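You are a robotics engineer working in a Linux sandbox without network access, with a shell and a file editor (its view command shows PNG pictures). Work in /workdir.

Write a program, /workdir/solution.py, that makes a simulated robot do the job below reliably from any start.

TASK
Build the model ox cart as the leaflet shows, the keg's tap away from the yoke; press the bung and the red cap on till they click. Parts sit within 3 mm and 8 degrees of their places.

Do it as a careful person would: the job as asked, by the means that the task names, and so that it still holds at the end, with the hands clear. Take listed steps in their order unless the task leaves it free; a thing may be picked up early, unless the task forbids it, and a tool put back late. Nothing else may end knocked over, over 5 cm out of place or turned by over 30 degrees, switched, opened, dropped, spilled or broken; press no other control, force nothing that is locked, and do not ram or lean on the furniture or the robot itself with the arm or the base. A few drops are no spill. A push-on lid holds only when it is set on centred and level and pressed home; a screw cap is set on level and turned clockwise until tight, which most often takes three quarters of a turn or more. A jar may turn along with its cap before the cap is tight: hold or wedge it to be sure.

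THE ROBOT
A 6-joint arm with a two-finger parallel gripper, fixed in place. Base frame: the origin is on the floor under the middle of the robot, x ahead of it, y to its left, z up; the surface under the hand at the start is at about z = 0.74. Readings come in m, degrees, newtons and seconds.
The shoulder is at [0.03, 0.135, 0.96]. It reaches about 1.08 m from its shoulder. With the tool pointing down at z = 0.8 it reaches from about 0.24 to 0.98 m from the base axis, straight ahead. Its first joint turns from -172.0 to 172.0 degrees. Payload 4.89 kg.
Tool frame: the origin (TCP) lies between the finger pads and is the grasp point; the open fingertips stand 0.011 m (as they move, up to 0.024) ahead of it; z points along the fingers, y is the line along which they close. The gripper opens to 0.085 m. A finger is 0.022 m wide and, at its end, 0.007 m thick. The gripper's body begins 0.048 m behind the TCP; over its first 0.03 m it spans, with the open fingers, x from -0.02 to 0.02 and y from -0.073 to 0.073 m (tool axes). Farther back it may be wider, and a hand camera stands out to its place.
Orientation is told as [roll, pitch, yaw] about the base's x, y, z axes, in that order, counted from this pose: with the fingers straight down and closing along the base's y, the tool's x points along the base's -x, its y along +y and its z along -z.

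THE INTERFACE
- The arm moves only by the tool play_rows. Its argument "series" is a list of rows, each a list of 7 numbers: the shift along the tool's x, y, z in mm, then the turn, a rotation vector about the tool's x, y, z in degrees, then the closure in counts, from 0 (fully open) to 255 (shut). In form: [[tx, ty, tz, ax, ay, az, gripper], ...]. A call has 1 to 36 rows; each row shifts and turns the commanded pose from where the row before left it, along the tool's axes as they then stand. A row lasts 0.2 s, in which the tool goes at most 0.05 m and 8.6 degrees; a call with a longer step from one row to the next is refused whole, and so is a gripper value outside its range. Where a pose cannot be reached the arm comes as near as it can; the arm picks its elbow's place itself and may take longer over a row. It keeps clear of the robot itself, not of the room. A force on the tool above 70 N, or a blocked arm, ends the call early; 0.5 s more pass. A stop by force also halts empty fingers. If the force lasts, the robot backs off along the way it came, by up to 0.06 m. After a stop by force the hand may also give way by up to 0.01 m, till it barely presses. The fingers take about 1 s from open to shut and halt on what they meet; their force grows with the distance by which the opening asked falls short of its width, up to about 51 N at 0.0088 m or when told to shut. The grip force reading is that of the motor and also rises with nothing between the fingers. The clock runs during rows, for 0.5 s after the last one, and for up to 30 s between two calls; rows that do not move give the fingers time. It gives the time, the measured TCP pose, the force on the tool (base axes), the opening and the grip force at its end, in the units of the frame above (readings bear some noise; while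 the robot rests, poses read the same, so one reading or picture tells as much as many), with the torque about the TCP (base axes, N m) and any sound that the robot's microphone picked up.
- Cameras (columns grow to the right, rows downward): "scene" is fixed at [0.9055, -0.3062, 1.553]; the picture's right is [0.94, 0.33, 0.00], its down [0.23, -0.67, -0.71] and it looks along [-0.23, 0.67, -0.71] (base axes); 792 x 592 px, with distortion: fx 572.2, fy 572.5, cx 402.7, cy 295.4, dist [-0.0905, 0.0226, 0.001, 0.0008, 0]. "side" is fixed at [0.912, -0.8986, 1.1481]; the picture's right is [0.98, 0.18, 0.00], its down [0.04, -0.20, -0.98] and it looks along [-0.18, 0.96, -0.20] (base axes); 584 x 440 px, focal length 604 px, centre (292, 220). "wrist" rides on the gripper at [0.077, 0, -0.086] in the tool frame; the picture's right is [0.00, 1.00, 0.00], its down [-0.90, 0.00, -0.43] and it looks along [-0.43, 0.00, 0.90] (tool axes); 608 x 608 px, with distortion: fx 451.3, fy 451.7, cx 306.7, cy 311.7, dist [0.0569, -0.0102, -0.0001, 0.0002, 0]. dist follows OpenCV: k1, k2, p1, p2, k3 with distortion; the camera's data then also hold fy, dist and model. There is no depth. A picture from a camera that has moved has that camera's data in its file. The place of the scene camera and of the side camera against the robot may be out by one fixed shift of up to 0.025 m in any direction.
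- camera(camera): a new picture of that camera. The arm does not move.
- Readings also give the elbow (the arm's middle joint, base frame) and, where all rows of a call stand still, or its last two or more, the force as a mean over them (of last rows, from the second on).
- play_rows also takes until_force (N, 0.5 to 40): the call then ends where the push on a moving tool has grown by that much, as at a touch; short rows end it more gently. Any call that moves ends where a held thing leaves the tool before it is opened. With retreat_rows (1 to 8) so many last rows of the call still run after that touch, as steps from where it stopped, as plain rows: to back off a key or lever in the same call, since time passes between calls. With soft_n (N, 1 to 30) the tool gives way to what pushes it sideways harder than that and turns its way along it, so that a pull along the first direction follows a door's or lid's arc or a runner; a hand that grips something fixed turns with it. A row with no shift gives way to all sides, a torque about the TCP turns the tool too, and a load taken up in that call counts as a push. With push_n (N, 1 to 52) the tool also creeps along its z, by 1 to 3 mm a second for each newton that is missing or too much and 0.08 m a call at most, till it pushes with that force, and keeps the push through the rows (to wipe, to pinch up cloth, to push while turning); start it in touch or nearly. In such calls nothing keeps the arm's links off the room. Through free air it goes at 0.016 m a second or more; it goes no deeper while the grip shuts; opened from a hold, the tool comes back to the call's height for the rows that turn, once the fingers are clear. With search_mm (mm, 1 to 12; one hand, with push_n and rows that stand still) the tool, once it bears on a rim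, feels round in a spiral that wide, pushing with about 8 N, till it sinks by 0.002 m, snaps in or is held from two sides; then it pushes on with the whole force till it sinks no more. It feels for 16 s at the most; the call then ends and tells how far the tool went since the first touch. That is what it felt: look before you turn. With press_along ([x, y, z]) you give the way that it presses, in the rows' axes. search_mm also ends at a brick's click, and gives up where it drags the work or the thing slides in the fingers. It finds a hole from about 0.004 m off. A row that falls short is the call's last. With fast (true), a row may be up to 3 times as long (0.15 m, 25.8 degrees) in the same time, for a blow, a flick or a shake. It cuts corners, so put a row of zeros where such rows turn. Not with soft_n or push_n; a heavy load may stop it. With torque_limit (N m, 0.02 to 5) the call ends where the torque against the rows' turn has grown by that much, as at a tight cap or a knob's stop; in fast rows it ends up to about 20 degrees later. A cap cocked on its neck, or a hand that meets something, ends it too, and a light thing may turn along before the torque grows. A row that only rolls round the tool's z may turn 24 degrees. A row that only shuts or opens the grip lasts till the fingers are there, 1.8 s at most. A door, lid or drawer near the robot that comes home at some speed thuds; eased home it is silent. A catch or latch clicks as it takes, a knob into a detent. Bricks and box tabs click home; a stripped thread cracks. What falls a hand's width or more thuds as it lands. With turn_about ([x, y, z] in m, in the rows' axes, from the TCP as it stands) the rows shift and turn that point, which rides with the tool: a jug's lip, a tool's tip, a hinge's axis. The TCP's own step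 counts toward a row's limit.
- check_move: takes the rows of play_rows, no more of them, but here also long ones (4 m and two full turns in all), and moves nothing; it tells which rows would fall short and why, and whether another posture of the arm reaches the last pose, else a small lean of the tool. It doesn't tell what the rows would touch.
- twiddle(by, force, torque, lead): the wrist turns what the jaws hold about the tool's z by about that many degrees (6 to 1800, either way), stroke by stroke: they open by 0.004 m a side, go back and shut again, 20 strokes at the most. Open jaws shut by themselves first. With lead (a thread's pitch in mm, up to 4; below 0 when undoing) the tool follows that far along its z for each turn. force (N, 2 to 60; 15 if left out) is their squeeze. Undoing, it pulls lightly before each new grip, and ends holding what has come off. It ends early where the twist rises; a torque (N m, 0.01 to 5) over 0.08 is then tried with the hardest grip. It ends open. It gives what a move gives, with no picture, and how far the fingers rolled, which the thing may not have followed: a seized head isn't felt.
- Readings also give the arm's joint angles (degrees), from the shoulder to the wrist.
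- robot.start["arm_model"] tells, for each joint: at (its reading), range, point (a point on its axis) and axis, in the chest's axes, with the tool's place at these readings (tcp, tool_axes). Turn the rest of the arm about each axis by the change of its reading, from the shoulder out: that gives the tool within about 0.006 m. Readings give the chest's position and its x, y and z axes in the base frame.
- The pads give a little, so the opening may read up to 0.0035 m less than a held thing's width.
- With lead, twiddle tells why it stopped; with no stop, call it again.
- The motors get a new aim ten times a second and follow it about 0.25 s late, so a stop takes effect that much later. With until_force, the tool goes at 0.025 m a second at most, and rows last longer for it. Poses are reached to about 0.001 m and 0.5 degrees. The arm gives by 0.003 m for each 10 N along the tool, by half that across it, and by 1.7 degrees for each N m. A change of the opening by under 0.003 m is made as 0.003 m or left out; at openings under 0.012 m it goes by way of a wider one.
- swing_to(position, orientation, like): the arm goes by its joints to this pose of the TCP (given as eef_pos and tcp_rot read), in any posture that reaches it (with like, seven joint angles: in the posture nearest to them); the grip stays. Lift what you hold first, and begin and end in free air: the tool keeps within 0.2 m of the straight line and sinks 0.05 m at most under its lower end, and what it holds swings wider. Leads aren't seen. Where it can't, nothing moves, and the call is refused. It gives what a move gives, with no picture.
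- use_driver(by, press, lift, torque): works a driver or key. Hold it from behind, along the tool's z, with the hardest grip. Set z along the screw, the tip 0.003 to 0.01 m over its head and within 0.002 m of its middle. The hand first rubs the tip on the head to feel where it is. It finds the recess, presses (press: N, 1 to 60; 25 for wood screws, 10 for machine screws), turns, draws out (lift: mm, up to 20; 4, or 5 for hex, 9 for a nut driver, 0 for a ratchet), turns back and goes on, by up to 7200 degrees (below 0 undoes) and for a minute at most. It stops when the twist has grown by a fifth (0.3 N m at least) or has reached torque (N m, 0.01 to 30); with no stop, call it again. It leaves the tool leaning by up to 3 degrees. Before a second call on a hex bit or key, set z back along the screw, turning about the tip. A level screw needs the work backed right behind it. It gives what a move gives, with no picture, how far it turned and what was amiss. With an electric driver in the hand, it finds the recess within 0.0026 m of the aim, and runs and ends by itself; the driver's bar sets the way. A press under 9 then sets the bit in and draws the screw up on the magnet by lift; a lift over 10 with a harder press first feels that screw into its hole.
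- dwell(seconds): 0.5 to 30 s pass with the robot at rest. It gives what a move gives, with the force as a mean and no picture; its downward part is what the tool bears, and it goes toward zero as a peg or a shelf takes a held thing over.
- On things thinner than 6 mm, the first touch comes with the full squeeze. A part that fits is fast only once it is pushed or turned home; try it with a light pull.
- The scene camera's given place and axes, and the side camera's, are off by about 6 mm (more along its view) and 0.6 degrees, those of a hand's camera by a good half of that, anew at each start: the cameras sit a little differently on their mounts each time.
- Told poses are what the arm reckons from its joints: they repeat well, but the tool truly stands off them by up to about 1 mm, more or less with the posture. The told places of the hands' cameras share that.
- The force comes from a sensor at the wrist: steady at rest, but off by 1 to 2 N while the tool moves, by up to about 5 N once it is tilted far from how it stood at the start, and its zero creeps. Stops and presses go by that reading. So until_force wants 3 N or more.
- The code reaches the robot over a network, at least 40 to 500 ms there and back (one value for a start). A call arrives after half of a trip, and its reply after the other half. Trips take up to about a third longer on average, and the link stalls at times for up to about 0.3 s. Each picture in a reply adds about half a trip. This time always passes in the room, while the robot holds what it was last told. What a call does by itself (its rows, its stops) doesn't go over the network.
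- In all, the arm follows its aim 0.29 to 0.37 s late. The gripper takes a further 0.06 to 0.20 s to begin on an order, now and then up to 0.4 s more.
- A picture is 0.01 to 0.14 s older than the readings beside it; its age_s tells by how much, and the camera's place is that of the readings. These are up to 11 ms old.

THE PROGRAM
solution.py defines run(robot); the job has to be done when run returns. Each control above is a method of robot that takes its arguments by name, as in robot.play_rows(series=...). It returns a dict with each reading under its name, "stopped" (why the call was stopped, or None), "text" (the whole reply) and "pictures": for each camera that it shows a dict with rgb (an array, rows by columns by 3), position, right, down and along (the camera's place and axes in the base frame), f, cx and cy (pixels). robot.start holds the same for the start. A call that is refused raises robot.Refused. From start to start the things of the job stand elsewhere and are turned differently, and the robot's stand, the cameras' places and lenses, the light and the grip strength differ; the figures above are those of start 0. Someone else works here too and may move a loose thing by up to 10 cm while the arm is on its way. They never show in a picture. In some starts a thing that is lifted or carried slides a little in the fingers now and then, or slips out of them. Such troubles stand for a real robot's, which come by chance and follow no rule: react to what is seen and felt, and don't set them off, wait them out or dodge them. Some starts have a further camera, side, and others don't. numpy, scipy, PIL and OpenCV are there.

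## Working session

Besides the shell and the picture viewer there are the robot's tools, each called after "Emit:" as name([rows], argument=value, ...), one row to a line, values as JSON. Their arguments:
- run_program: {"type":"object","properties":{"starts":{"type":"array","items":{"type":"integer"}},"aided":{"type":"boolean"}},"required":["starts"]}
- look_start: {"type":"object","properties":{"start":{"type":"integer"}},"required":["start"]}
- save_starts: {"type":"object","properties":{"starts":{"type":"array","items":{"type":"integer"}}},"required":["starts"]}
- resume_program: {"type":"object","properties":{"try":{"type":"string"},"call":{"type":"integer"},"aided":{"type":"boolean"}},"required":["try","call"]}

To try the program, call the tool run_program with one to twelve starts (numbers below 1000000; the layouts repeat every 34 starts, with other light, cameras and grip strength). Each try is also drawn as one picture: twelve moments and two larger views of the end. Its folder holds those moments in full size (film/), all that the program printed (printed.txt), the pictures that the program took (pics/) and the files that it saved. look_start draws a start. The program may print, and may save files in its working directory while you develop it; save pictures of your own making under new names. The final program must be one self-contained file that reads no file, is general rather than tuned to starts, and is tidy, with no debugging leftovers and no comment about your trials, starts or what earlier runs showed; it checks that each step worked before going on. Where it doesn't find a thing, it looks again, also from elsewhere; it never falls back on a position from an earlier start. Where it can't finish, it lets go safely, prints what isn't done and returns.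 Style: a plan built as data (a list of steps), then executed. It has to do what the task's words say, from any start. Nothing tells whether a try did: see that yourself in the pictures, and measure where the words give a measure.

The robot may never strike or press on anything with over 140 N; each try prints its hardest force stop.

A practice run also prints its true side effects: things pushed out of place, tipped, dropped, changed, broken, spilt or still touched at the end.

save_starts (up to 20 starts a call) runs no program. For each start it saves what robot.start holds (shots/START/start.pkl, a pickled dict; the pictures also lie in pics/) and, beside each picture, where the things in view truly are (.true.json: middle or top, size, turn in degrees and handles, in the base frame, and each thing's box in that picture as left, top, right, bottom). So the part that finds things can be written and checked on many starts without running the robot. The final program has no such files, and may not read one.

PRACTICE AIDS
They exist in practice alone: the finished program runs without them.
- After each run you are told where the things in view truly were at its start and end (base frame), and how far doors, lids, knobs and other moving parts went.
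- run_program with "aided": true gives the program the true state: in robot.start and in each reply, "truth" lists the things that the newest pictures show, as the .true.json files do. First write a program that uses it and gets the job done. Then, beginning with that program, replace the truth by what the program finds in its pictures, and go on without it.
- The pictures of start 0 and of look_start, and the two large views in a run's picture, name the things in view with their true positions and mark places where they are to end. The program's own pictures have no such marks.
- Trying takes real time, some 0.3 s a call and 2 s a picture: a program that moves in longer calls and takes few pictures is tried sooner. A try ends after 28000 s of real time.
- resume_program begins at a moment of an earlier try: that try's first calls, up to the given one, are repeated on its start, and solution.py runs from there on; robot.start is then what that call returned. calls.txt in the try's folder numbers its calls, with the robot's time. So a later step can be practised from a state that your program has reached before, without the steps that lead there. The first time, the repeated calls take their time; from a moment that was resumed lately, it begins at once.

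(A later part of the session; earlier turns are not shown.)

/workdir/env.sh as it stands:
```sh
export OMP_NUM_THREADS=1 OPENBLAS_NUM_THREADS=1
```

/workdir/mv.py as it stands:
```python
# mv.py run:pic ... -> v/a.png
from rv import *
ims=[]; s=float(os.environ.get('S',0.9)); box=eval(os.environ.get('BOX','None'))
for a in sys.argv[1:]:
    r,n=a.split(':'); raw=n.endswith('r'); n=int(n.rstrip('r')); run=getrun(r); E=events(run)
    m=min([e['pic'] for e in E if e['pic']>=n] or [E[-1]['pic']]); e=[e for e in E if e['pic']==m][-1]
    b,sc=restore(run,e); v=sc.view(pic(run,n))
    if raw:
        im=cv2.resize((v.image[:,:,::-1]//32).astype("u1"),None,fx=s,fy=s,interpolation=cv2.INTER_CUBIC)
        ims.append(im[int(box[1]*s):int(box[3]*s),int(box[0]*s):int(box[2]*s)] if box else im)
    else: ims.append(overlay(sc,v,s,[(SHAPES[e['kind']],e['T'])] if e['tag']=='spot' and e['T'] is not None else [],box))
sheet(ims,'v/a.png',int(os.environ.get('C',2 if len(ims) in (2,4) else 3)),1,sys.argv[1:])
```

```bash
cd /workdir && cat src/h_scene.py src/f_arm.py
```

```text
# ---------------------------------------------------------------- keeping track of the table

KIT = {"keg": 1, "saddle": 2, "pin": 2, "bung": 1, "cap": 1}
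MIDDLE, SPAN = np.array([520.0, 520.0, TABLE]), 750

# Sweeps over the table: the hand's distance from the robot, its bearing, its yaw against that bearing, its slant.
SWEEPS = [
    [(500, b, 0, 0) for b in (80, 48, 16)] + [(790, b, 0, 0) for b in range(2, 85, 16)]
    + [(700, b, 0, 35) for b in (68, 52, 36, 20)],
    [(800, b, 90, 0) for b in range(65, -20, -16)] + [(560, b, 70, 0) for b in (-15, 10, 35, 60)]
    + [(560, b, -90, 0) for b in (100, 75, 50, 25)] + [(800, b, -90, 0) for b in range(25, 100, 16)],
]


class Thing:
    """Something on the table, the host that it sits in or on, if any, and whether its pose is in doubt."""

    def __init__(self, kind, T, host=None):
        self.kind, self.shape, self.T, self.host, self.doubted = kind, SHAPES[kind], T, host, False

    def rides(self, other):
        return self.host is not None and (self.host is other or self.host.rides(other))

    @property
    def middle(self):
        return apply(self.T, self.shape.middle)


def looking(yaw, slant=0):
    """The hand pointing down, slanted the way that its camera looks."""
    return turn(Z, yaw) @ TOOL_DOWN @ turn(Y, -slant)


def pads_view(pictures, mount, opening):
    """The mean of some pictures, in which only the fingers stay sharp, with the camera placed to fit their pads."""
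    view = View(dict(pictures[0], rgb=sum(np.float32(p["rgb"]) for p in pictures) / len(pictures)), mount)
    pads, here = pads_shape(opening), np.eye(4)
    shifts = np.array([pose(mount[:3, :3] @ v) for v in np.mgrid[-12:13, -10:11, -16:17].reshape(3, -1).T])
    view.T = inv(shifts[Trace(pads, here, view).support(shifts).argmax()]) @ mount
    view.T = inv(fit(pads, here, [view], stiffness((3, 3, 3, 0.5, 0.5, 0.5)), (), (4, 3, 2, 2), pivot=view.T[:3, 3])) @ view.T
    view.tool = here
    return view


def adjusted(mount, sights):
    """Refines the camera's mount together with the poses of sights, each a (shape, pose, views, others, spread)."""
    first, poses = [mount] + [s[1] for s in sights], [mount] + [s[1] for s in sights]
    stiff = 1 / np.square(np.concatenate([(4, 4, 4, 0.7, 0.7, 0.7)] + [s[4] for s in sights]))
    for reach in (6, 4, 3, 2, 2):
        H, g = np.diag(stiff), stiff * np.concatenate([offset(T, U, 0 * X) for T, U in zip(poses, first)])
        for number, (shape, _, views, others, _) in enumerate(sights, 1):
            for view in views:
                view.T = view.tool @ poses[0]
                trace = Trace(shape, poses[number], view, others).search(reach)
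                miss, weight, points, across = trace.errors(poses[number], max(1.5, 1.2 * reach))
                J = np.zeros((len(miss), len(stiff)))
                J[:, :6] = -gradient(points, across, view.T[:3, 3]) @ np.kron(np.eye(2), view.tool[:3, :3])
                J[:, 6 * number:6 * number + 6] = gradient(points, across, poses[number][:3, 3])
                weight = weight / (0.6 * reach) ** 2
                H, g = H + J.T @ (J * weight[:, None]), g + J.T @ (weight * miss)
        poses = [nudged(T, step) for T, step in zip(poses, np.linalg.solve(H, g).reshape(-1, 6))]
    return poses


def table_map(views, bodies, palette):
    """A function that tells how far places lie within the known part of the table.

    That is the outline round all the things and, beside it, the wood whose grain the views agree on at the table's height.
    """
    cell, count, corner = 2.5, 560, np.array([-150, -250, TABLE])
    sums = np.zeros((4, count, count), np.float32)
    for view in views:
        image = np.dstack([np.log(view.image.mean(2) + 100), palette[view.code(), 0], ~view.covered(view.blockers + bodies)])
        grey, wood, seen = cv2.split(view.from_above(cv2.GaussianBlur(np.float32(image), (0, 0), 1.2), corner, cell, count))
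        grain = np.clip(cv2.GaussianBlur(grey, (0, 0), 0.6) - cv2.GaussianBlur(grey, (0, 0), 2), -0.02, 0.02)
        sums += cv2.erode(np.float32(seen > 0.99), np.ones((9, 9))) * np.array([grain, grain ** 2, wood, seen])
    grain, power, wood, seen = sums
    shared, own, wood, seen = (cv2.blur(a, (17, 17)) for a in (grain ** 2 - power, (seen - 1).clip(0) * power, wood, seen))
    known, corners = np.zeros((count, count), np.uint8), np.concatenate([apply(T, shape.corners) for shape, T in bodies])
    cv2.fillConvexPoly(known, cv2.convexHull(np.int32((corners - corner)[:, :2] / cell)), 1)

    def depth(mask):
        return cell * cv2.distanceTransform(mask, cv2.DIST_L2, 5)

    known |= (shared > 0.5 * own + 1e-7) & (wood > 0.75 * seen) & (depth(1 - known) < 170)
    known = np.uint8(depth(np.uint8(depth(1 - known) < 35)) > 35)
    within = depth(known) - depth(1 - known)
    return lambda places: within.T[tuple(np.int32((places - corner)[..., :2] / cell).clip(0, count - 1).T)]


class Scene:
    """What is known of the things, and the looking that keeps it up to date."""

    def __init__(self, robot):
        self.arm = Arm(robot)
        self.waypoint = self.arm.aim
        self.told = self.mount = inv(self.arm.at) @ camera_pose(robot.start["pictures"]["wrist"])
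        self.things, self.decoys = [], []
        self.palette = self.within_table = self.held = self.in_hand = None

    def all(self, *kinds):
        return [t for t in self.things if t.kind in kinds]

    def bodies(self, *without):
        return [(t.shape, t.T) for t in self.things if t not in without and t is not self.held]

    def family(self, thing):
        return [t for t in self.things if t is thing or t.rides(thing)]

    def room(self, without=None):
        return Room(self.arm.kinematics, self.bodies(*self.family(without), *self.family(self.held)))

    def move(self, thing, T):
        for rider in self.things:
            if rider.host is thing:
                self.move(rider, T @ inv(thing.T) @ rider.T)
        thing.T = T

    def travel(self, T, wary=0):
        if np.isnan(self.arm.kinematics.joints(self.arm.aim)[0]):
            self.arm.line(self.waypoint)
        load = self.held and (self.held.shape, self.in_hand)
        poses = route(self.room(), self.arm.aim, T, self.arm.opening, load)
        if poses is None:
            raise Blocked("there is no free way for the arm")
        self.arm.follow(poses, wary)
        self.waypoint = T

    def view(self, picture):
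        tool = camera_pose(picture) @ inv(self.told)
        return View(picture, tool @ self.mount, tool, [(hand_shape(round(self.arm.opening), False), tool)])

    def picture(self):
        """Takes a picture. The arm's readings are made to agree with its place, which is what things are measured from."""
        picture = self.arm.picture()
        self.arm.reckon_from(camera_pose(picture) @ inv(self.told))
        return picture

    def look(self):
        return self.view(self.picture())

    def tour(self, stops):
        """Pictures from those of some tool poses that the arm can get to."""
        pictures = []
        for T in stops:
            try:
                self.travel(T)
            except Blocked:
                continue
            self.arm.open_to(85)
            pictures.append(self.picture())
        return pictures

    def sweep(self, number):
        return self.tour([pose(reach * heading(at) + (TABLE + 320) * Z, looking(at + yaw, slant))
                          for reach, at, yaw, slant in SWEEPS[number % len(SWEEPS)]])

    def vantages(self, thing, count, distance, slants=(0, 20)):
        """Tool poses from which the camera has a good look at a thing, from different sides."""
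        room, others, target, options = self.room(), self.bodies(thing), thing.middle, []
        for yaw, slant, more in itertools.product(range(0, 360, 30), slants, (0, 70, 150)):
            R = looking(yaw, slant)
            along = R @ self.mount[:3, :3] @ unit((0, -0.1, 1))
            T = pose(target - (distance + more) * along - R @ self.mount[:3, 3], R)
            options.append((0.6 * self.arm.kinematics.strain(T) + more / 50 + rotvec(R @ self.arm.aim[:3, :3].T)[2] ** 2 / 4e4, T, along))
        points = apply(thing.T, thing.shape.dots[::12])

        @functools.cache
        def flaw(number):
            T = options[number][1]
            if room.clearance(T, 85) < 19:
                return np.inf
            hidden = np.zeros(len(points), bool)
            for shape, U in others:
                hidden |= shape.hides(apply(inv(U), points), apply(inv(U) @ T, self.mount[:3, 3]))
            return 10 * hidden.mean()

        chosen = []
        for _ in range(count):
            costs = [cost + sum(max(0, 50 - angle(along, options[c][2])) / 7 for c in chosen) for cost, _, along in options]
            best = (np.inf, None)
            for number in np.argsort(costs):
                if costs[number] < best[0] and number not in chosen:
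                    best = min(best, (costs[number] + flaw(number), number), key=lambda b: b[0])
            if best[1] is not None:
                chosen.append(best[1])
        return [options[number][1] for number in chosen]

    def views_of(self, thing, count, distance, slants=(0, 20)):
        return [self.view(p) for p in self.tour(self.vantages(thing, count, distance, slants))]

    def spot(self, kind, views, centre=MIDDLE, span=SPAN, thing=None):
        """The merit and the pose of a thing in the views: of a known one, or else of one more of its kind."""
        others = self.bodies(*self.family(thing))
        fixtures = [(t.shape, t.T) for t in self.all("frame", *RACKS) if kind in PINCHES]
        fallen = bool(thing and thing.doubted and fixtures)
        starts = ([thing.T] if thing else []) + guesses(kind, views, others, fixtures, self.palette, centre, span, fallen)
        if fallen and kind == "bung":
            starts += outlines_on((SHAPES["frame"], self.all("frame")[0].T), kind, views)
        starts = [T for T in starts if all(np.linalg.norm(apply(T, SHAPES[kind].middle) - d) > 15 for d in self.decoys)]
        return best_fit(kind, starts, views, others, self.palette)

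    def add_fixtures(self, views):
        for kind in ("frame", *RACKS):
            if not self.all(kind):
                value, T = self.spot(kind if kind == "frame" else "full " + kind, views)
                if value > 0.5:
                    rack = Thing(kind, T)
                    self.things += [rack] + [Thing(RACKS[kind], T @ U, rack) for _, U in SEATS.get(RACKS.get(kind), [])]
        for _ in range(2 - len(self.all("leaflet"))):
            others = self.bodies()
            hems = guesses("hem", views, others, [], self.palette, MIDDLE, SPAN)
            value, T = max((leaflet_at(hem, views, others, self.palette) for hem in hems), key=lambda f: f[0], default=(0, None))
            if value > 0.35:
                self.things.append(Thing("leaflet", T))

    def add_parts(self, views):
        for kind, count in KIT.items():
            for _ in range(count - len(self.all(kind))):
                value, T = self.spot(kind, views)
                self.things.append(Thing(kind, T if value > 0.3 else pose(MIDDLE - 100 * Z)))

    def calibrate(self, pads, views):
        fixtures = self.all("frame", *RACKS)
        sights = [(t.shape, t.T, views, self.bodies(t), (5, 5, 1, 0.05, 0.05, 3)) for t in fixtures]
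        sights.append((pads_shape(round(self.arm.opening, 1)), np.eye(4), [pads], (), (0.6, 0.6, 0.3, 0.2, 0.15, 0.4)))
        mount, *poses, shift = adjusted(self.mount, sights)
        for thing, T in zip(fixtures, poses):
            self.move(thing, T)
        for view in views:
            view.T = view.tool @ mount
        self.mount, self.told = inv(shift) @ mount, inv(shift) @ self.told

    def survey(self):
        """Finds how the camera sits, the cart's frame, the racks, the leaflets and the loose parts."""
        pictures = self.sweep(0)
        pads = pads_view(pictures, self.told, round(self.arm.opening, 1))
        self.mount, views = pads.T, []
        for number in range(1, len(SWEEPS) + 1):
            views += [self.view(p) for p in pictures]
            self.palette = palette_from(views)
            self.add_fixtures(views)
            if len(self.all("frame", *RACKS)) > len(RACKS) or number == len(SWEEPS):
                break
            pictures = self.sweep(number)
        if not self.all("frame"):
            raise Setback("the cart's frame is not to be seen")
        views += self.views_of(self.all("frame")[0], 4, 340, [0])
        self.calibrate(pads, views)
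        self.add_parts(views)
        self.within_table = table_map(views, self.bodies(), self.palette)

    def inspect(self, thing):
        """Looks at a thing from close by. Gives the views if it is where it was thought to be, or near it."""
        for _ in range(2):
            slants = (0, 20, 40) if thing.doubted else (0, 20)
            views = self.views_of(thing, 3 if thing.kind == "keg" else 2, 170 + 1.1 * thing.shape.radius, slants)
            value, T = self.spot(thing.kind, views, thing.middle, 125, thing)
            if value < 0.5 or agreement(thing.shape, T, views, self.bodies(thing))[1] < 40:
                return None
            moved = np.linalg.norm(apply(T, thing.shape.middle) - thing.middle)
            self.move(thing, T)
            if moved < 35:
                break
        thing.doubted = False
        return views

    def locate(self, thing):
        """Looks for a thing where it was last, then round about from above and from low down, then all over the table."""
        self.decoys, last = [], thing.T
        if self.inspect(thing):
            return
        thing.doubted, rounds = True, [(3, 400, (0, 25)), (5, 330, [35])]
        for number in range(len(rounds) + len(SWEEPS)):
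            if number < len(rounds):
                views, region = self.views_of(thing, *rounds[number]), (thing.middle, 320)
            else:
                views, region = [self.view(p) for p in self.sweep(number + 1)], (MIDDLE, SPAN)
            for _ in range(3):
                value, T = self.spot(thing.kind, views, *region, thing)
                if value < 0.35:
                    break
                self.move(thing, T)
                if self.inspect(thing):
                    return
                self.decoys.append(apply(T, thing.shape.middle))
                self.move(thing, last)
        raise Setback(f"a {thing.kind} is not to be seen")

    def refresh(self):
        """Looks over the table for things that have been moved."""
        views = [self.view(p) for p in self.sweep(0)]
        for thing in self.things:
            others = self.bodies(thing)
            if not thing.host and thing.kind != "leaflet" and merit(thing.shape, thing.T, views, others, self.palette) < 0.4:
                value, T = self.spot(thing.kind, views, thing.middle, 130, thing)
                if value > 0.4:
                    self.move(thing, T)
        self.add_fixtures(views)

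    def refit(self, thing, views, spread, others, reaches=(8, 5, 3, 2)):
        """Corrects a thing's pose from some views, and tells whether they show it there."""
        T = fit(thing.shape, thing.T, views, stiffness(spread), others, reaches)
        share, count = agreement(thing.shape, T, views, others)
        seen = share * count / (count + 8) > 0.6 or merit(thing.shape, T, views, others, self.palette) > 0.4
        if seen:
            self.move(thing, T)
        return seen

    def free_places(self, part, count):
        """Bare bits of table, handy for the arm, on which a part can be laid down."""
        grid = np.c_[np.mgrid[0:1000:25, -100:1000:25].reshape(2, -1).T, np.full(40 * 44, TABLE)]
        inside = self.within_table(grid)
        space = np.min([gaps(grid + up * Z, self.bodies(part), 200) for up in (1, 60, 120)], 0) - part.shape.radius
        costs = np.abs(np.linalg.norm(grid[:, :2], axis=1) - 640) / 8 - np.minimum(space, 80)
        costs += np.linalg.norm(grid - part.middle, axis=1) / 12 - np.minimum(inside, 70 + part.shape.radius)
        costs[(space < 12) | (inside < 25 + part.shape.radius / 2)] = np.inf
        places = []
        while len(places) < count and costs.min() < np.inf:
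            places.append(grid[costs.argmin()])
            costs[np.linalg.norm(grid - places[-1], axis=1) < 105] = np.inf
        return places


# ---------------------------------------------------------------- moving the arm

# How far the arm gives for each newton, along the tool's axes.
GIVE = np.array([0.25, 0.25, 0.45])


class Setback(Exception):
    """Something went otherwise than planned; the step can be tried again."""


class Blocked(Setback):
    """No way was found for the arm, so it has not moved."""


class Room:
    """The things that the robot has to keep clear of."""

    def __init__(self, kinematics, bodies):
        self.kinematics, self.bodies = kinematics, bodies
        self.clouds = [apply(T, shape.cloud) for shape, T in bodies]
        self.boxes = np.array([(c.min(0), c.max(0)) for c in self.clouds]).reshape(-1, 2, 3)

    def around(self, points, limit):
        return np.flatnonzero(np.all((self.boxes[:, 0] < points.max(0) + limit) & (self.boxes[:, 1] > points.min(0) - limit), 1))

    def gap(self, shape, T, limit=20):
        corners = apply(T, shape.corners)
        near = self.around(corners, limit)
        if not len(near):
            return limit
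        return min(gaps(np.concatenate([self.clouds[i] for i in near]), [(shape, T)], limit).min(),
                   gaps(corners, [self.bodies[i] for i in near], limit).min())

    def clearance(self, tool, opening, load=None):
        """The least distance of the arm, the hand and its load (shape, pose in the hand) from everything else."""
        q = self.kinematics.joints(tool)
        if np.isnan(q[0]):
            return -np.inf
        elbow, first, second, third = self.kinematics.links(q)[1]
        balls = np.concatenate([np.linspace(a, b, 6) for a, b in [
            ((elbow + first) / 2, first), (first + 0.2 * (first - second), second), (second + 0.2 * (second - third), third),
            (third - 20 * tool[:3, 2], third + 40 * tool[:3, 2])]])
        found = [gaps(balls, [self.bodies[i] for i in self.around(balls, 80)], 80).min() - 58, balls[:, 2].min() - TABLE - 62]
        for shape, T in [(hand_shape(round(opening)), tool)] + ([(load[0], tool @ load[1])] if load else []):
            height = (shape.corners @ T[2, :3]).min() + T[2, 3] - TABLE
            found += [self.gap(shape, T), height + 4 * (height > 0.85)]
        return min(found)


def paced(path, longest=44.0, count=1):
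    """Poses along a path over 0..1, one for each row, that start and stop gently."""
    while True:
        s = np.linspace(0, 1, count + 1)
        poses = [path(x) for x in 0.25 * s + 0.75 * s * s * (3 - 2 * s)]
        worst = max(max(d / longest, a / 7.8) for d, a in map(apart, poses, poses[1:]))
        if worst <= 1:
            return poses[1:]
        count = int(count * min(worst, 3)) + 1


def route(room, A, B, opening, load=None):
    """Rows' poses from A to B: up as far as needed, across by the joints, and down. None if there is no way."""
    kinematics = room.kinematics

    def clear(poses, margin):
        middles = [between(a, b, 0.5) for a, b in zip(poses, poses[1:])]
        return all(room.clearance(T, opening, load) >= margin for T in poses + middles)

    def lifts(T):
        """Poses above T for as long as the way up is free, drawn in to stay in reach, or back from under something."""
        margin = min(room.clearance(T, opening, load) - 1, 3)
        found = [T]
        while found[-1][2, 3] < TABLE + 400 and len(found) < 24:
            ups = [shifted(found[-1], 25 * Z - pull * unit(T[:3, 3] * (1, 1, 0))) for pull in (0, 10, 25, 50, -25)]
            ups += [shifted(found[-1], -25 * T[:3, 2]), shifted(found[-1], Z - 25 * unit(T[:3, 2] * (1, 1, 0)))]
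            up = next((U for U in ups if kinematics.joints(U)[2] > 18 and clear([found[-1], U], margin)), None)
            if up is None:
                break
            found.append(up)
        return found

    def leg(poses):
        along = lambda s: between(poses[min(int(s), len(poses) - 2)], poses[min(int(s), len(poses) - 2) + 1], s - min(int(s), len(poses) - 2))
        return paced(lambda s: along(s * (len(poses) - 1))) if len(poses) > 1 else []

    if np.isnan(kinematics.joints(np.array([A, B]))).any():
        return None
    ups, downs = lifts(A), lifts(B)
    lowest = 180 if np.linalg.norm((A - B)[:2, 3]) > 150 else 0
    for height in TABLE + np.arange(lowest, 420, 30):
        i, j = (min(np.searchsorted([T[2, 3] for T in side], height), len(side) - 1) for side in (ups, downs))
        qa, qb = kinematics.joints(np.array([ups[i], downs[j]]))
        across = paced(lambda s: kinematics.links(qa + s * (qb - qa))[0])
        if clear([ups[i]] + across, 8 if len(across) < 4 else 16):
            return leg(ups[:i + 1]) + across + leg(downs[j::-1])
    return None


class Arm:
    """Drives the robot, and keeps track of the pose that it was last told (aim) and the one that it reads (at)."""

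    def __init__(self, robot):
        self.robot, self.kinematics, self.clicked = robot, Kinematics(robot.start), False
        self.shift, self.twist = np.zeros(3), np.eye(4)
        self.read(robot.start)
        self.aim, self.closure = self.at, 0

    def reckon_from(self, T):
        """Takes T for the pose in which the tool stands, and corrects the readings by as much from now on."""
        self.shift, self.twist = (T - self.told)[:3, 3], pose(R=self.told[:3, :3].T @ T[:3, :3])
        self.at, self.aim = T, T @ inv(self.at) @ self.aim

    def read(self, reply):
        self.told, self.opening = told_pose(reply), 1000 * reply["gripper_width"]
        self.at = shifted(self.told @ self.twist, self.shift)
        self.force = np.array(reply["contact_force"])
        self.listen(reply)

    def listen(self, reply):
        self.clicked |= bool(re.search("heard:.*(snap|click)", reply["text"]))

    def picture(self):
        reply = self.robot.camera(camera="wrist")
        self.listen(reply)
        return reply["pictures"]["wrist"]

    def play(self, poses, **options):
        """Runs through the poses, one a row, and tells whether it got to the end."""
        for first in range(0, len(poses), 36):
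            some = poses[first:first + 36]
            steps = [self.twist @ inv(a) @ b @ inv(self.twist) for a, b in zip([self.aim] + some, some)]
            rows = [[*D[:3, 3].tolist(), *rotvec(D[:3, :3]).tolist(), self.closure] for D in steps]
            try:
                reply = self.robot.play_rows(series=rows, **options)
            except self.robot.Refused as refusal:
                raise Setback(f"the robot refused a move: {refusal}")
            self.read(reply)
            if reply["stopped"] or "out of reach" in reply["text"]:
                self.aim = self.at
                return False
            self.aim = some[-1]
        return True

    def follow(self, poses, wary=0):
        """A move through free air, which over its last wary millimetres would end at a touch."""
        first = max([0] + [i + 1 for i, T in enumerate(poses) if apart(T, poses[-1])[0] >= wary])
        if wary:
            arrived = self.play(poses[:first]) and self.play(poses[first:] + poses[-1:], until_force=12)
        else:
            arrived = self.play(poses + poses[-1:])
        if not arrived:
            raise Setback("the arm was stopped on its way")
        far, turned = apart(self.aim, self.at)
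        if far > 1.6 or turned > 0.8:
            self.aim = self.at
        else:
            self.aim = between(self.aim, self.at, 0.3)

    def line(self, T, longest=30.0):
        self.follow(paced(lambda s: between(self.aim, T, s), longest))

    def feel(self, T, force, step=2.5):
        """Goes straight to T in short rows, and tells whether it met something on the way."""
        far, turned = apart(self.aim, T)
        count = int(max(far / step, turned / 2)) + 1
        return not self.play([between(self.aim, T, (i + 1) / count) for i in range(count)] + [T], until_force=force)

    def bear(self, force):
        """Shifts the aim by as much as the arm gives, so that the force on the tool comes to read as asked."""
        R = self.aim[:3, :3]
        self.play([shifted(self.aim, R @ (GIVE * (R.T @ (self.force - force))))] * 3)

    def open_to(self, opening):
        closure = int(np.clip(round((85.3 - opening) / 0.3355), 0, 255))
        if closure != self.closure:
            self.closure = closure
            self.play([self.aim])

    def shut(self):
        self.closure = 255
        self.play([self.aim, self.aim])
```

```bash
cd /workdir && cat lg.sh; W=200 ./lg.sh 22_30 280 305 | cut -c1-220; echo; W=200 ./lg.sh 22_27 235 380 | cut -c1-200
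```

```text
#!/bin/bash
# lg.sh run from to [grep -v pattern]
f=$(ls -d runs/$(printf %03d ${1%%_*})_start$( [[ $1 == *_* ]] && echo ${1##*_} || echo '*') | head -1)/log.txt
awk -v a=$2 -v b=$3 '{n=substr($1,2)+0; if(n>=a&&n<=b)print}' $f | grep -v "feel 40 False\|feel 15 False\|${4:-zzzz}" | sed 's/array(//g; s/  */ /g; s/\[ /[/g' | cut -c1-${W:-170}
[280 p72 1011s] bear [0.41 -0.82 18.8 ] [0.7 0.5 -0.5 0.14 -0.17 0.05] [-1.6 -3.7 16.2]
[281 p72 1013s] bear [0.41 -0.83 25.8 ] [-0.4 -0.3 -0.9 0.28 -0.34 -0. ] [-1.4 -4. 22.8]
[282 p72 1016s] bear [0.41 -0.84 32.8 ] [0. -0.1 -1.5 0.23 -0.21 -0.05] [-1.9 -3.2 26.9]
[283 p72 1019s] bear [0.42 -0.85 39.8 ] [0.3 0.4 -3.7 0.09 -0.05 0.1 ] [-1.3 -1.9 27.9]
[284 p72 1023s] bear [0.42 -0.85 46.8 ] [0.2 0.3 -2.4 0.09 -0.05 -0. ] [-1.9 -5.4 37.7]
[288 p73 1036s] refit keg True 0.91 [0.65 0.71 -0.18 -0.05 -0.1 -0.32]
[288 p73 1036s] sits bung True 0.79 [-0.44 -0.24 5.41] [-2.67 -6.86 -0. ]
[291 p74 1041s] refit keg True 0.9 [0.04 -0.24 0.04 0.24 -0.11 0.1 ]
[291 p74 1041s] sits bung True 0.83 [-0.25 0.11 7.24] [-0.56 -6.42 -0. ]
[294 p74 1049s] feel 4 True before [0.13 0.04 -0.39] after [0.48 0.41 7.88 -0.15 0.12 0.03] [-0.6 0. 0.8]
[295 p74 1055s] push 3 [-1.6 -2. -0.1] [0.1 -0.2 3. ]
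[296 p74 1060s] push 10 [0.3 0.1 -0.3] [-0.1 -0.2 11.4]
[297 p74 1065s] push 20 [0.3 -0.4 -0.8] [-2.1 -2.2 19.5]
[298 p74 1070s] push 32 [0. 0.1 -1.1] [-2.7 -3.4 32.8]
[299 p74 1073s] TEXT stopped in row 3: the force on the tool passed its limit at 70 N (the readings are from after the stop); the commanded pose is now the measured one ['heard: snap', 'stops so far: 
[299 p74 1073s] push 44 [0.1 0.2 -3.9] [-0.8 -1.1 3.1]
[300 p74 1076s] TEXT None ['stops so far: 1, the hardest at 70 N'] [0.2, 0.0, -0.7]
[301 p74 1078s] TEXT None ['stops so far: 1, the hardest at 70 N'] [0.3, 0.1, -0.4]
[302 p74 1081s] TEXT None ['stops so far: 1, the hardest at 70 N'] [0.7, 1.2, -0.2]
[303 p74 1082s] TEXT None ['stops so far: 1, the hardest at 70 N'] [0.7, 1.3, -0.3]
[305 p75 1087s] TEXT None ['stops so far: 1, the hardest at 70 N'] [-0.6, -1.2, 0.3]

[236 p64 809s] held 17.3 [0.2 -7.7 -0.2] [-0.89 -0. -0.58 0. -0.22 -0. ]
[239 p65 823s] sight 0.86 4 [-0.03 -0.02 0.03 -0.17 0.09 0.09]
[239 p65 823s] refit keg True 0.87 [-0.24 -0.26 -0.37 0.17 0. -0.05]
[241 p65 830s] feel 9 True before [-0. 0.21 -0.1 ] after [0.1 0.68 9.46 -0.19 -0.25 -0.15] [-0.7 3.7 2.6]
[242 p65 833s] bear [-1. 3.76 12.6 ] [0.2 -0.2 -0.9 -0.15 0.14 0.1 ] [-1.6 3.5 10.4]
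[243 p65 836s] bear [-1. 3.73 19.6 ] [0. -0.5 -0.5 0.05 -0.17 0. ] [-0.9 5.1 16.5]
[244 p65 840s] bear [-1. 3.7 26.6] [0.1 -0.1 -1.4 -0.07 -0.11 0.05] [-2.3 6.2 23. ]
[245 p65 843s] bear [-0.99 3.68 33.6 ] [0.2 -0.2 -0.9 -0.17 -0.14 -0.05] [-2.9 5.4 29.4]
[246 p65 847s] bear [-0.99 3.65 40.6 ] [-0.1 0.5 -5.2 -0.1 -0.03 -0. ] [-2.6 4.1 28.1]
[250 p66 855s] refit keg True 0.9 [0.98 -0.96 -0.06 -0.3 -0.12 0. ]
[250 p66 855s] sits bung True 0.89 [-0.06 0.2 5.35] [-1.66 -2.11 -0. ]
[253 p67 860s] refit keg True 0.9 [-0.21 0.48 0.01 -0.08 -0.01 0.18]
[253 p67 860s] sits bung False 0.93 [-0.03 0.21 5.28] [-2.06 -6.94 0. ]
[259 p69 874s] spot bung 2 0.94 [0.23 -0.1 0.37 -1.3 0.59 -15.39]
[259 p69 874s] refit keg True 0.84 [0.05 0.12 0.63 -0.31 -0.33 -0.21]
[259 p69 874s] sits bung False 0.94 [-0.75 -0.1 5. ] [-0.31 -4.09 0. ]
[259 p69 874s] PRINT press bung: the bung is not where it was
[261 p69 878s] feel 10 False before [0. 0. 0.1] after [-0.1 0.2 0. 0. -0. -0.1] [0.2 -1.8 0.4]
[266 p71 890s] spot bung 2 0.92 [0.04 -0.03 -0.31 0.03 -0.16 -1.23]
[266 p71 890s] take bung [485.19 406.37 917.58] cost 0.3 tilt 4 1 ((0, 0, 8.5), [0., 1., 0.]), 18) open 29 29
[268 p72 896s] refit bung True 0.91 [-0.18 -0.08 0.13 -0.8 0.21 0.03]
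[271 p72 902s] feel 8 False before [0.33 0.33 0.28] after [-0.19 0.47 -0.31 -0. -0.02 0.04] [-0.6 1.5 1. ]
[273 p72 908s] held 18.0 [-1.2 0.8 -0.4] [0.46 -0. -0.23 0. -0. -0. ]
[275 p73 916s] sight 0.92 4 [0.15 0.01 0.06 -0.08 -0.04 0. ]
[275 p73 916s] refit keg False 0.06 [0. 0. 0. 0. 0. 0.]
[275 p73 916s] PRINT fit bung: the keg is not where it was
[278 p74 924s] sight 0.78 4 [-0.08 -0.07 -0.07 0.11 -0.29 -0.03]
[280 p74 930s] feel 7 False before [-0.01 0. -0.28] after [0.15 0.46 2.6 -0.08 -0.11 0.06] [-1.8 -0.7 5.2]
[290 p77 952s] spot keg 3 0.84 [0.75 -0.35 0.26 -0.51 -0.2 -0.22]
[294 p79 962s] spot bung 2 0.94 [0.42 -0.39 0.41 0.24 0.2 -6.71]
[294 p79 962s] take bung [485.8 406.37 918.59] cost 0.3 tilt 4 1 ((0, 0, 8.5), [0., 1., 0.]), 18) open 29 29
[296 p80 965s] refit bung True 0.92 [-0. -0.14 -0.03 -0.31 0.47 0.22]
[299 p80 968s] feel 8 False before [-0.14 -0.24 -0.04] after [-0.48 0.72 -0.16 -0.14 0.06 -0.2 ] [-0.9 0.8 1.3]
[301 p80 972s] held 17.5 [-0.6 0.5 -0.5] [0.58 0. -0.2 -0. -0.15 0. ]
[303 p81 979s] sight 0.89 4 [0.06 -0.04 -0.01 0.22 0.21 -0.02]
[303 p81 979s] refit keg False 0.07 [0. 0. 0. 0. 0. 0.]
[303 p81 979s] PRINT fit bung: the keg is not where it was
[306 p82 985s] sight 0.91 4 [-0.07 -0.02 -0.06 0.09 -0.33 0.01]
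[308 p82 991s] feel 7 True before [-0.03 0.77 -0.01] after [-0.15 0.5 3.88 -0.13 0.11 -0.06] [-0.7 0.8 3.3]
[343 p98 1044s] spot keg 3 0.88 [-0.19 1.61 -0.57 0.78 0.71 1.51]
[347 p100 1056s] spot bung 2 0.94 [-0.11 0.15 1.15 0.58 0.13 -5.44]
[347 p100 1056s] take bung [485.5 406.9 921.62] cost 0.3 tilt 4 0 ((0, 0, 8.5), [0., 1., 0.]), 18) open 29 29
[349 p101 1060s] refit bung True 0.92 [0.02 -0.1 -0.19 0.63 0.39 0.64]
[352 p101 1065s] feel 8 False before [-0.25 0.25 0.18] after [-0.6 0.14 -0.54 0.11 -0.15 -0.18] [-1. 0.5 0.9]
[354 p101 1071s] held 17.5 [-0.7 0.7 0.3] [0.03 -0. -0.54 0. 0.14 0. ]
[356 p102 1079s] sight 0.93 4 [-0.33 -0.09 -0. 0.37 -1.46 -0.04]
[356 p102 1079s] refit keg True 0.88 [0.33 -0.09 0.24 0.18 -0.22 -0.16]
[358 p102 1086s] feel 9 True before [-0.41 0.36 0.04] after [-0.48 0.56 8.95 0.05 -0. 0.01] [-0.7 1. 2.7]
[359 p102 1089s] bear [-1.33 1. 12.8 ] [0.4 0.1 -0.9 0.06 -0.19 0.1 ] [-1.2 0.6 10.9]
[360 p102 1092s] bear [-1.36 1. 19.8 ] [-0.1 -0.2 -0.6 0.16 -0.16 -0.1 ] [-0.9 0.7 18.4]
[361 p102 1095s] bear [-1.38 1. 26.8 ] [0. 0.1 -1.5 0.03 -0.09 -0. ] [-1. 0.3 23. ]
[362 p102 1099s] bear [-1.4 1.01 33.8 ] [0.3 -0.1 -2.2 0.03 -0.09 -0. ] [-1.1 -0.3 29. ]
[363 p102 1102s] bear [-1.42 1.01 40.8 ] [0.6 -0.3 -4.9 0.09 0.03 0.1 ] [-2.2 1.6 30.3]
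[367 p103 1109s] refit keg True 0.88 [0.56 0.35 -0.11 -0.17 0.27 -0.07]
[367 p103 1109s] sits bung True 0.93 [-0.38 -0.15 3.31] [0.67 -1.89 0. ]
[370 p104 1112s] refit keg True 0.87 [0.04 0.34 0.06 0.16 -0.03 0.04]
[370 p104 1112s] sits bung True 0.92 [-0.38 -0.13 3.35] [0.76 -1.88 0. ]
[373 p104 1118s] feel 4 True before [0.2 -0.06 -0.2 ] after [0.29 0.32 10.81 0.18 -0.05 0.08] [-0.2 1.4 1.8]
[374 p104 1123s] push 10 [-0.2 -0.1 -0.2] [0.2 1.5 9. ]
[375 p104 1127s] push 20 [1. 0.4 -0.8] [0.3 1.5 19.9]
[376 p104 1132s] push 32 [0.1 0.4 -1.3] [-0.7 1.4 32.5]
[377 p104 1137s] TEXT None ['heard: snap'] [-2.3, -0.3, 42.6]
[377 p104 1137s] push 44 [0.2 0.1 -4.3] [-2.3 -0.3 42.6]
```

```bash
cd /workdir && . ./env.sh; W=160 ./lg.sh 22_19 385 470 | cut -c1-160; echo; W=160 ./lg.sh 22_28 240 310 | cut -c1-160; S=0.7 C=2 python mv.py 22_27:72 22_27:73 22_27:74 22_27:102
```

```text
[387 p98 1292s] spot bung 2 0.85 [-0.27 -0.27 0.21 -0. 0.18 -0.16]
[387 p98 1294s] take bung [925.03 221.02 748.51] cost 9.2 tilt 53 37 ((0, 0, 13.5), [0., 1., 0.]), 18) open 29 29
[390 p99 1301s] refit bung True 0.8 [0.74 -0.01 -0.11 -0.04 0.08 -0.22]
[392 p99 1304s] feel 8 False before [0.17 -0.34 -0.44] after [-0.06 -0.38 -0.53 0.02 0.12 -0.09] [1.9 1.2 2.3]
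[394 p99 1308s] held 17.3 [1.1 1.4 1. ] [0.33 -0. 0.24 0. -0.02 0. ]
[398 p100 1322s] sight 0.9 4 [0.13 -0.35 -0.03 0.69 0.22 -0.55]
[398 p100 1322s] refit keg True 0.9 [-0.47 0.7 0.2 0.08 0.01 -0.18]
[400 p100 1327s] feel 9 True before [-0.22 -0.29 0.05] after [-0.22 -0.6 9.07 0.26 0.2 0.06] [-1.5 -0.7 3.8]
[401 p100 1329s] bear [-1.5 -1.2 12.9] [0. 0.3 -0.9 0.16 0.12 0.1 ] [-2.3 -2.3 9.9]
[402 p100 1331s] bear [-1.51 -1.2 19.9 ] [-0.1 0.8 -0.2 0.3 -0.06 -0.09] [-1.8 -3.3 16.7]
[403 p100 1333s] bear [-1.51 -1.2 26.9 ] [-0.3 0.2 -0.5 0.07 -0.25 -0.09] [-1.1 -3.1 23.8]
[404 p100 1336s] bear [-1.51 -1.2 33.9 ] [0.3 -0.4 -1.6 0.25 0. -0.02] [-0.9 -1.9 27.7]
[405 p100 1338s] bear [-1.51 -1.2 40.9 ] [-0.2 1. -4.5 0. 0. 0. ] [-0.2 -2.2 28.4]
[406 p100 1340s] bear [-1.51 -1.2 47.9 ] [-0.2 0.2 -2.8 0.05 -0.06 0.04] [-0.9 -6.4 37.7]
[410 p101 1349s] refit keg True 0.89 [0.15 1.35 -0.18 0.24 0.05 0.11]
[410 p101 1349s] sits bung True 0.88 [-0.3 0.11 4.91] [-0.8 -1.31 -0. ]
[413 p102 1353s] refit keg True 0.91 [0.18 -0.61 -0.3 0.3 0.41 0.12]
[413 p102 1353s] sits bung True 0.91 [0.01 0.17 5.36] [-0.48 -5.72 0. ]
[416 p102 1357s] feel 4 True before [0.01 -0.41 -0.53] after [0.01 0.07 9.3 -0.19 -0.12 -0.25] [-0.2 0.2 1.1]
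[417 p102 1361s] push 3 [0.6 -1.9 -0.1] [-0.1 1.3 2.6]
[418 p102 1364s] push 10 [-0.1 0.6 -0.3] [-1.4 0.4 10.5]
[419 p102 1367s] push 20 [0.3 0.1 -0.4] [-1. 0.9 18. ]
[420 p102 1371s] push 32 [0.5 0.4 -1.1] [-2. 0. 32.]
[421 p102 1375s] TEXT None ['heard: snap'] [-3.1, -2.1, 42.6]
[421 p102 1375s] push 44 [0.1 0. -4.5] [-3.1 -2.1 42.6]
[433 p106 1395s] refit frame True 0.76 [0.1 0.36 0.2 0.03 0.04 0.1 ]
[433 p106 1395s] refit frame True 0.77 [-0.01 0.01 0.02 0.01 0.01 0. ]
[433 p106 1395s] sits wheel True 0.86 [0.1 -0.9 0.49] [-0.61 0.2 -0. ]
[433 p106 1395s] refit frame True 0.77 [-0. 0.01 0. 0. 0. 0. ]
[433 p106 1396s] sits wheel True 0.86 [0.22 -0.69 -0.24] [0.27 -0.12 0. ]
[433 p106 1396s] refit frame True 0.77 [0. 0.01 0. 0. -0. 0. ]
[433 p106 1396s] sits pin True 0.79 [0.07 0.68 0.03] [-2.54 -0. -0. ]
[433 p106 1396s] refit frame True 0.77 [0. -0. -0. -0. -0. 0.]
[433 p106 1396s] sits pin True 0.8 [0.11 0.44 0.21] [-1.19 0.31 0. ]
[433 p106 1396s] refit frame True 0.77 [0. 0. -0. -0. 0. -0.]
[433 p106 1396s] sits keg False 0.89 [-3.45 -0.01 0.42] [0.52 -0.02 0.24]
[437 p108 1405s] reckon [0.1 -1.01 -0.21 0.02 0.01 -0.05]
[439 p109 1413s] spot keg 3 0.85 [0.08 -0.02 -0.03 0.68 0.7 0.01]
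[439 p109 1413s] refit frame True 0.93 [0.02 -0.12 -0.21 -0.05 -0. -0.02]
[439 p109 1413s] sits keg False 0.89 [-3.49 0.05 0.61] [-0.53 -0.12 0.25]
[439 p109 1413s] PRINT check cart: the keg is out of place
[441 p109 1417s] feel 10 False before [0.1 0. -0.1] after [0.2 0. -0.2 -0. -0. 0. ] [0.2 0.6 -0.1]
[447 p112 1436s] spot keg 3 0.85 [0.05 0.12 -0.08 -0.64 -0.55 -0.08]
[447 p112 1436s] take keg [477.14 554.57 879.61] cost 0.0 tilt 0 0 ((0, 0, 0), [0., 1., 0.]), 57) open 68 68
[450 p113 1443s] refit keg True 0.92 [-0.12 0.11 -0.17 -0. -0.03 0.12]
[453 p113 1448s] feel 8 False before [0.01 0.37 -0.24] after [0.25 -0.08 -0.35 0.09 0.04 -0.14] [-0.1 -0.1 0.4]
[455 p113 1456s] held 56.8 [-0.7 -0.2 -1. ] [0.4 0. -0.25 -0. 0.02 0. ]
[457 p114 1460s] sight 0.82 4 [-0.21 0.03 -0.47 -0.11 0.15 -0.15]
[457 p114 1460s] refit frame True 0.9 [-0.04 0.31 0.04 0.06 -0.07 0.02]
[459 p114 1470s] feel 9 False before [0.08 0.15 -0.63] after [0.11 0.82 2.8 -0.18 0.13 0.18] [-0.6 -0.8 6.7]
[462 p115 1477s] refit frame True 0.92 [0.2 -0.02 -0.11 0.04 -0.01 0.01]
[462 p115 1477s] sits keg True 0.92 [-0.88 -0.77 0.42] [-4.57 -0.21 0.08]

[242 p65 883s] sight 0.84 4 [-0.07 -0.24 0.12 0.65 -0.38 -0.44]
[242 p65 883s] refit keg True 0.9 [-0.39 0.53 0.36 -0.06 0.01 0. ]
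[244 p65 891s] feel 9 True before [0.1 -0.5 0.11] after [0.02 -0.52 9.96 0.14 -0.49 -0.05] [-1.1 -0.7 3. ]
[245 p65 894s] bear [-0.61 -0.5 13.5 ] [0.2 0.2 -0.9 0.14 -0.28 0.05] [-2.7 -2.5 10.9]
[246 p65 897s] bear [-0.62 -0.5 20.5 ] [0.2 -0.2 -0.6 0.2 -0.22 -0. ] [-2.8 -2.1 16.7]
[247 p65 900s] bear [-0.62 -0.5 27.5 ] [-0.2 0.1 -0.6 0.2 -0.22 0. ] [-4.5 -3.8 24.8]
[248 p65 904s] bear [-0.63 -0.49 34.5 ] [0.1 -0.2 -1.3 0.13 -0.02 0.05] [-3.4 -2. 29.1]
[249 p65 907s] bear [-0.64 -0.49 41.5 ] [0.2 0.1 -4.3 -0.06 -0.19 -0.1 ] [-0.6 -2.2 28.7]
[250 p65 910s] bear [-0.64 -0.49 48.5 ] [0.6 0.3 -3.8 -0.06 -0.06 0.05] [-4.9 -3.6 36.9]
[254 p66 920s] refit keg False 0.16 [0. 0. 0. 0. 0. 0.]
[254 p66 920s] sits bung True 0.84 [-0.51 0.93 5.84] [3.47 -6.23 -0. ]
[257 p67 925s] refit keg True 0.9 [2.03 -0.99 -0.23 0.23 -0.02 0.26]
[257 p67 925s] sits bung True 0.92 [-0.25 -0.73 6.43] [5.28 -4.77 -0. ]
[260 p67 931s] feel 4 True before [0.46 0.01 -0.37] after [0.76 0.02 8.77 -0.24 0.2 -0.06] [-0.3 -0.2 1.2]
[261 p67 936s] push 3 [-0.4 -2. -0.1] [0. 0.2 2.4]
[262 p67 941s] push 10 [0.5 -0.3 -0.5] [-0.7 -0.9 11.2]
[263 p67 944s] push 20 [0.7 -0.4 -0.7] [-1.1 -3. 20.4]
[264 p67 948s] push 32 [0.5 -0.4 -1. ] [-2. -5.1 33.2]
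[265 p67 952s] TEXT None ['heard: snap'] [-5.7, -6.3, 44.9]
[265 p67 952s] push 44 [-0.4 0.8 -5.1] [-5.7 -6.3 44.9]
[276 p71 970s] refit frame True 0.76 [-0.18 0.45 0.08 0.04 0.1 0.03]
[276 p71 970s] refit frame True 0.76 [-0.02 0.01 0.02 0.01 0.02 -0. ]
[276 p71 971s] sits wheel True 0.89 [0.01 -0.66 0.29] [-0.55 0.12 0. ]
[276 p71 971s] refit frame True 0.76 [-0. -0. 0.01 0. 0. -0. ]
[276 p71 971s] sits wheel True 0.82 [-0.22 -0.72 0.2 ] [-0.12 -0.35 0. ]
[276 p71 972s] refit frame True 0.76 [0. -0. 0. -0. 0. -0.]
[276 p71 972s] sits pin True 0.81 [0.08 0.61 0.17] [-1.79 1.82 0. ]
[276 p71 972s] refit frame True 0.76 [-0. -0. 0. -0. -0. -0.]
[276 p71 973s] sits pin True 0.91 [-1.57 -0.29 0.41] [-3.23 -2.33 -0. ]
[276 p71 973s] refit frame True 0.76 [0. -0. -0. -0. 0. 0.]
[276 p71 974s] sits keg False 0.88 [1.98 1.11 0.48] [-0.04 -0. 0.07]
[283 p74 992s] spot keg 3 0.8 [-0.24 -0.09 0.27 0.07 -0.22 -0.08]
[283 p74 992s] refit frame True 0.91 [-0. -0.1 0.02 0.04 -0.03 -0.05]
[283 p74 993s] sits keg False 0.83 [1.8 1.03 0.71] [-0.05 -0.11 0.02]
[283 p74 993s] PRINT check cart: the keg is out of place
[285 p74 996s] feel 10 False before [0. 0. 0.] after [0.1 -0.1 0.5 -0. -0. 0. ] [0. -0.4 -1.1]
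[292 p77 1012s] spot keg 3 0.82 [0.04 -0.03 -0.06 -0.01 -0.1 -0.06]
[292 p77 1013s] take keg [453.96 414.12 880.01] cost 0.0 tilt 0 0 ((0, 0, 0), [0., 1., 0.]), 57) open 68 68
[295 p78 1019s] refit keg True 0.88 [0.28 -0.22 -0.1 0.22 0.09 0.08]
[298 p78 1025s] feel 8 False before [-0.21 -0.08 0. ] after [-0.28 -0.09 -0.69 0.21 -0.04 -0.1 ] [-1. 0.1 0.4]
[300 p78 1032s] held 56.9 [-0.3 -0.4 -1.7] [-0.14 0. -0.59 -0. -0.13 0. ]
[302 p79 1035s] sight 0.82 4 [0.24 -0.07 -0.45 0.52 0.05 -0.01]
[302 p79 1036s] refit frame True 0.9 [-0.01 -0.26 0.01 -0.13 -0.09 0.05]
[304 p79 1044s] feel 9 False before [-0.1 -0.15 0.09] after [0.22 -0.24 2.63 0.04 0.19 -0.05] [-1.2 -2. 6.7]
[307 p80 1050s] refit frame True 0.92 [0.22 0.07 -0.24 0.02 0.03 -0. ]
[307 p80 1050s] sits keg True 0.89 [0.57 0.23 0.56] [0.43 0.15 0.13]
```

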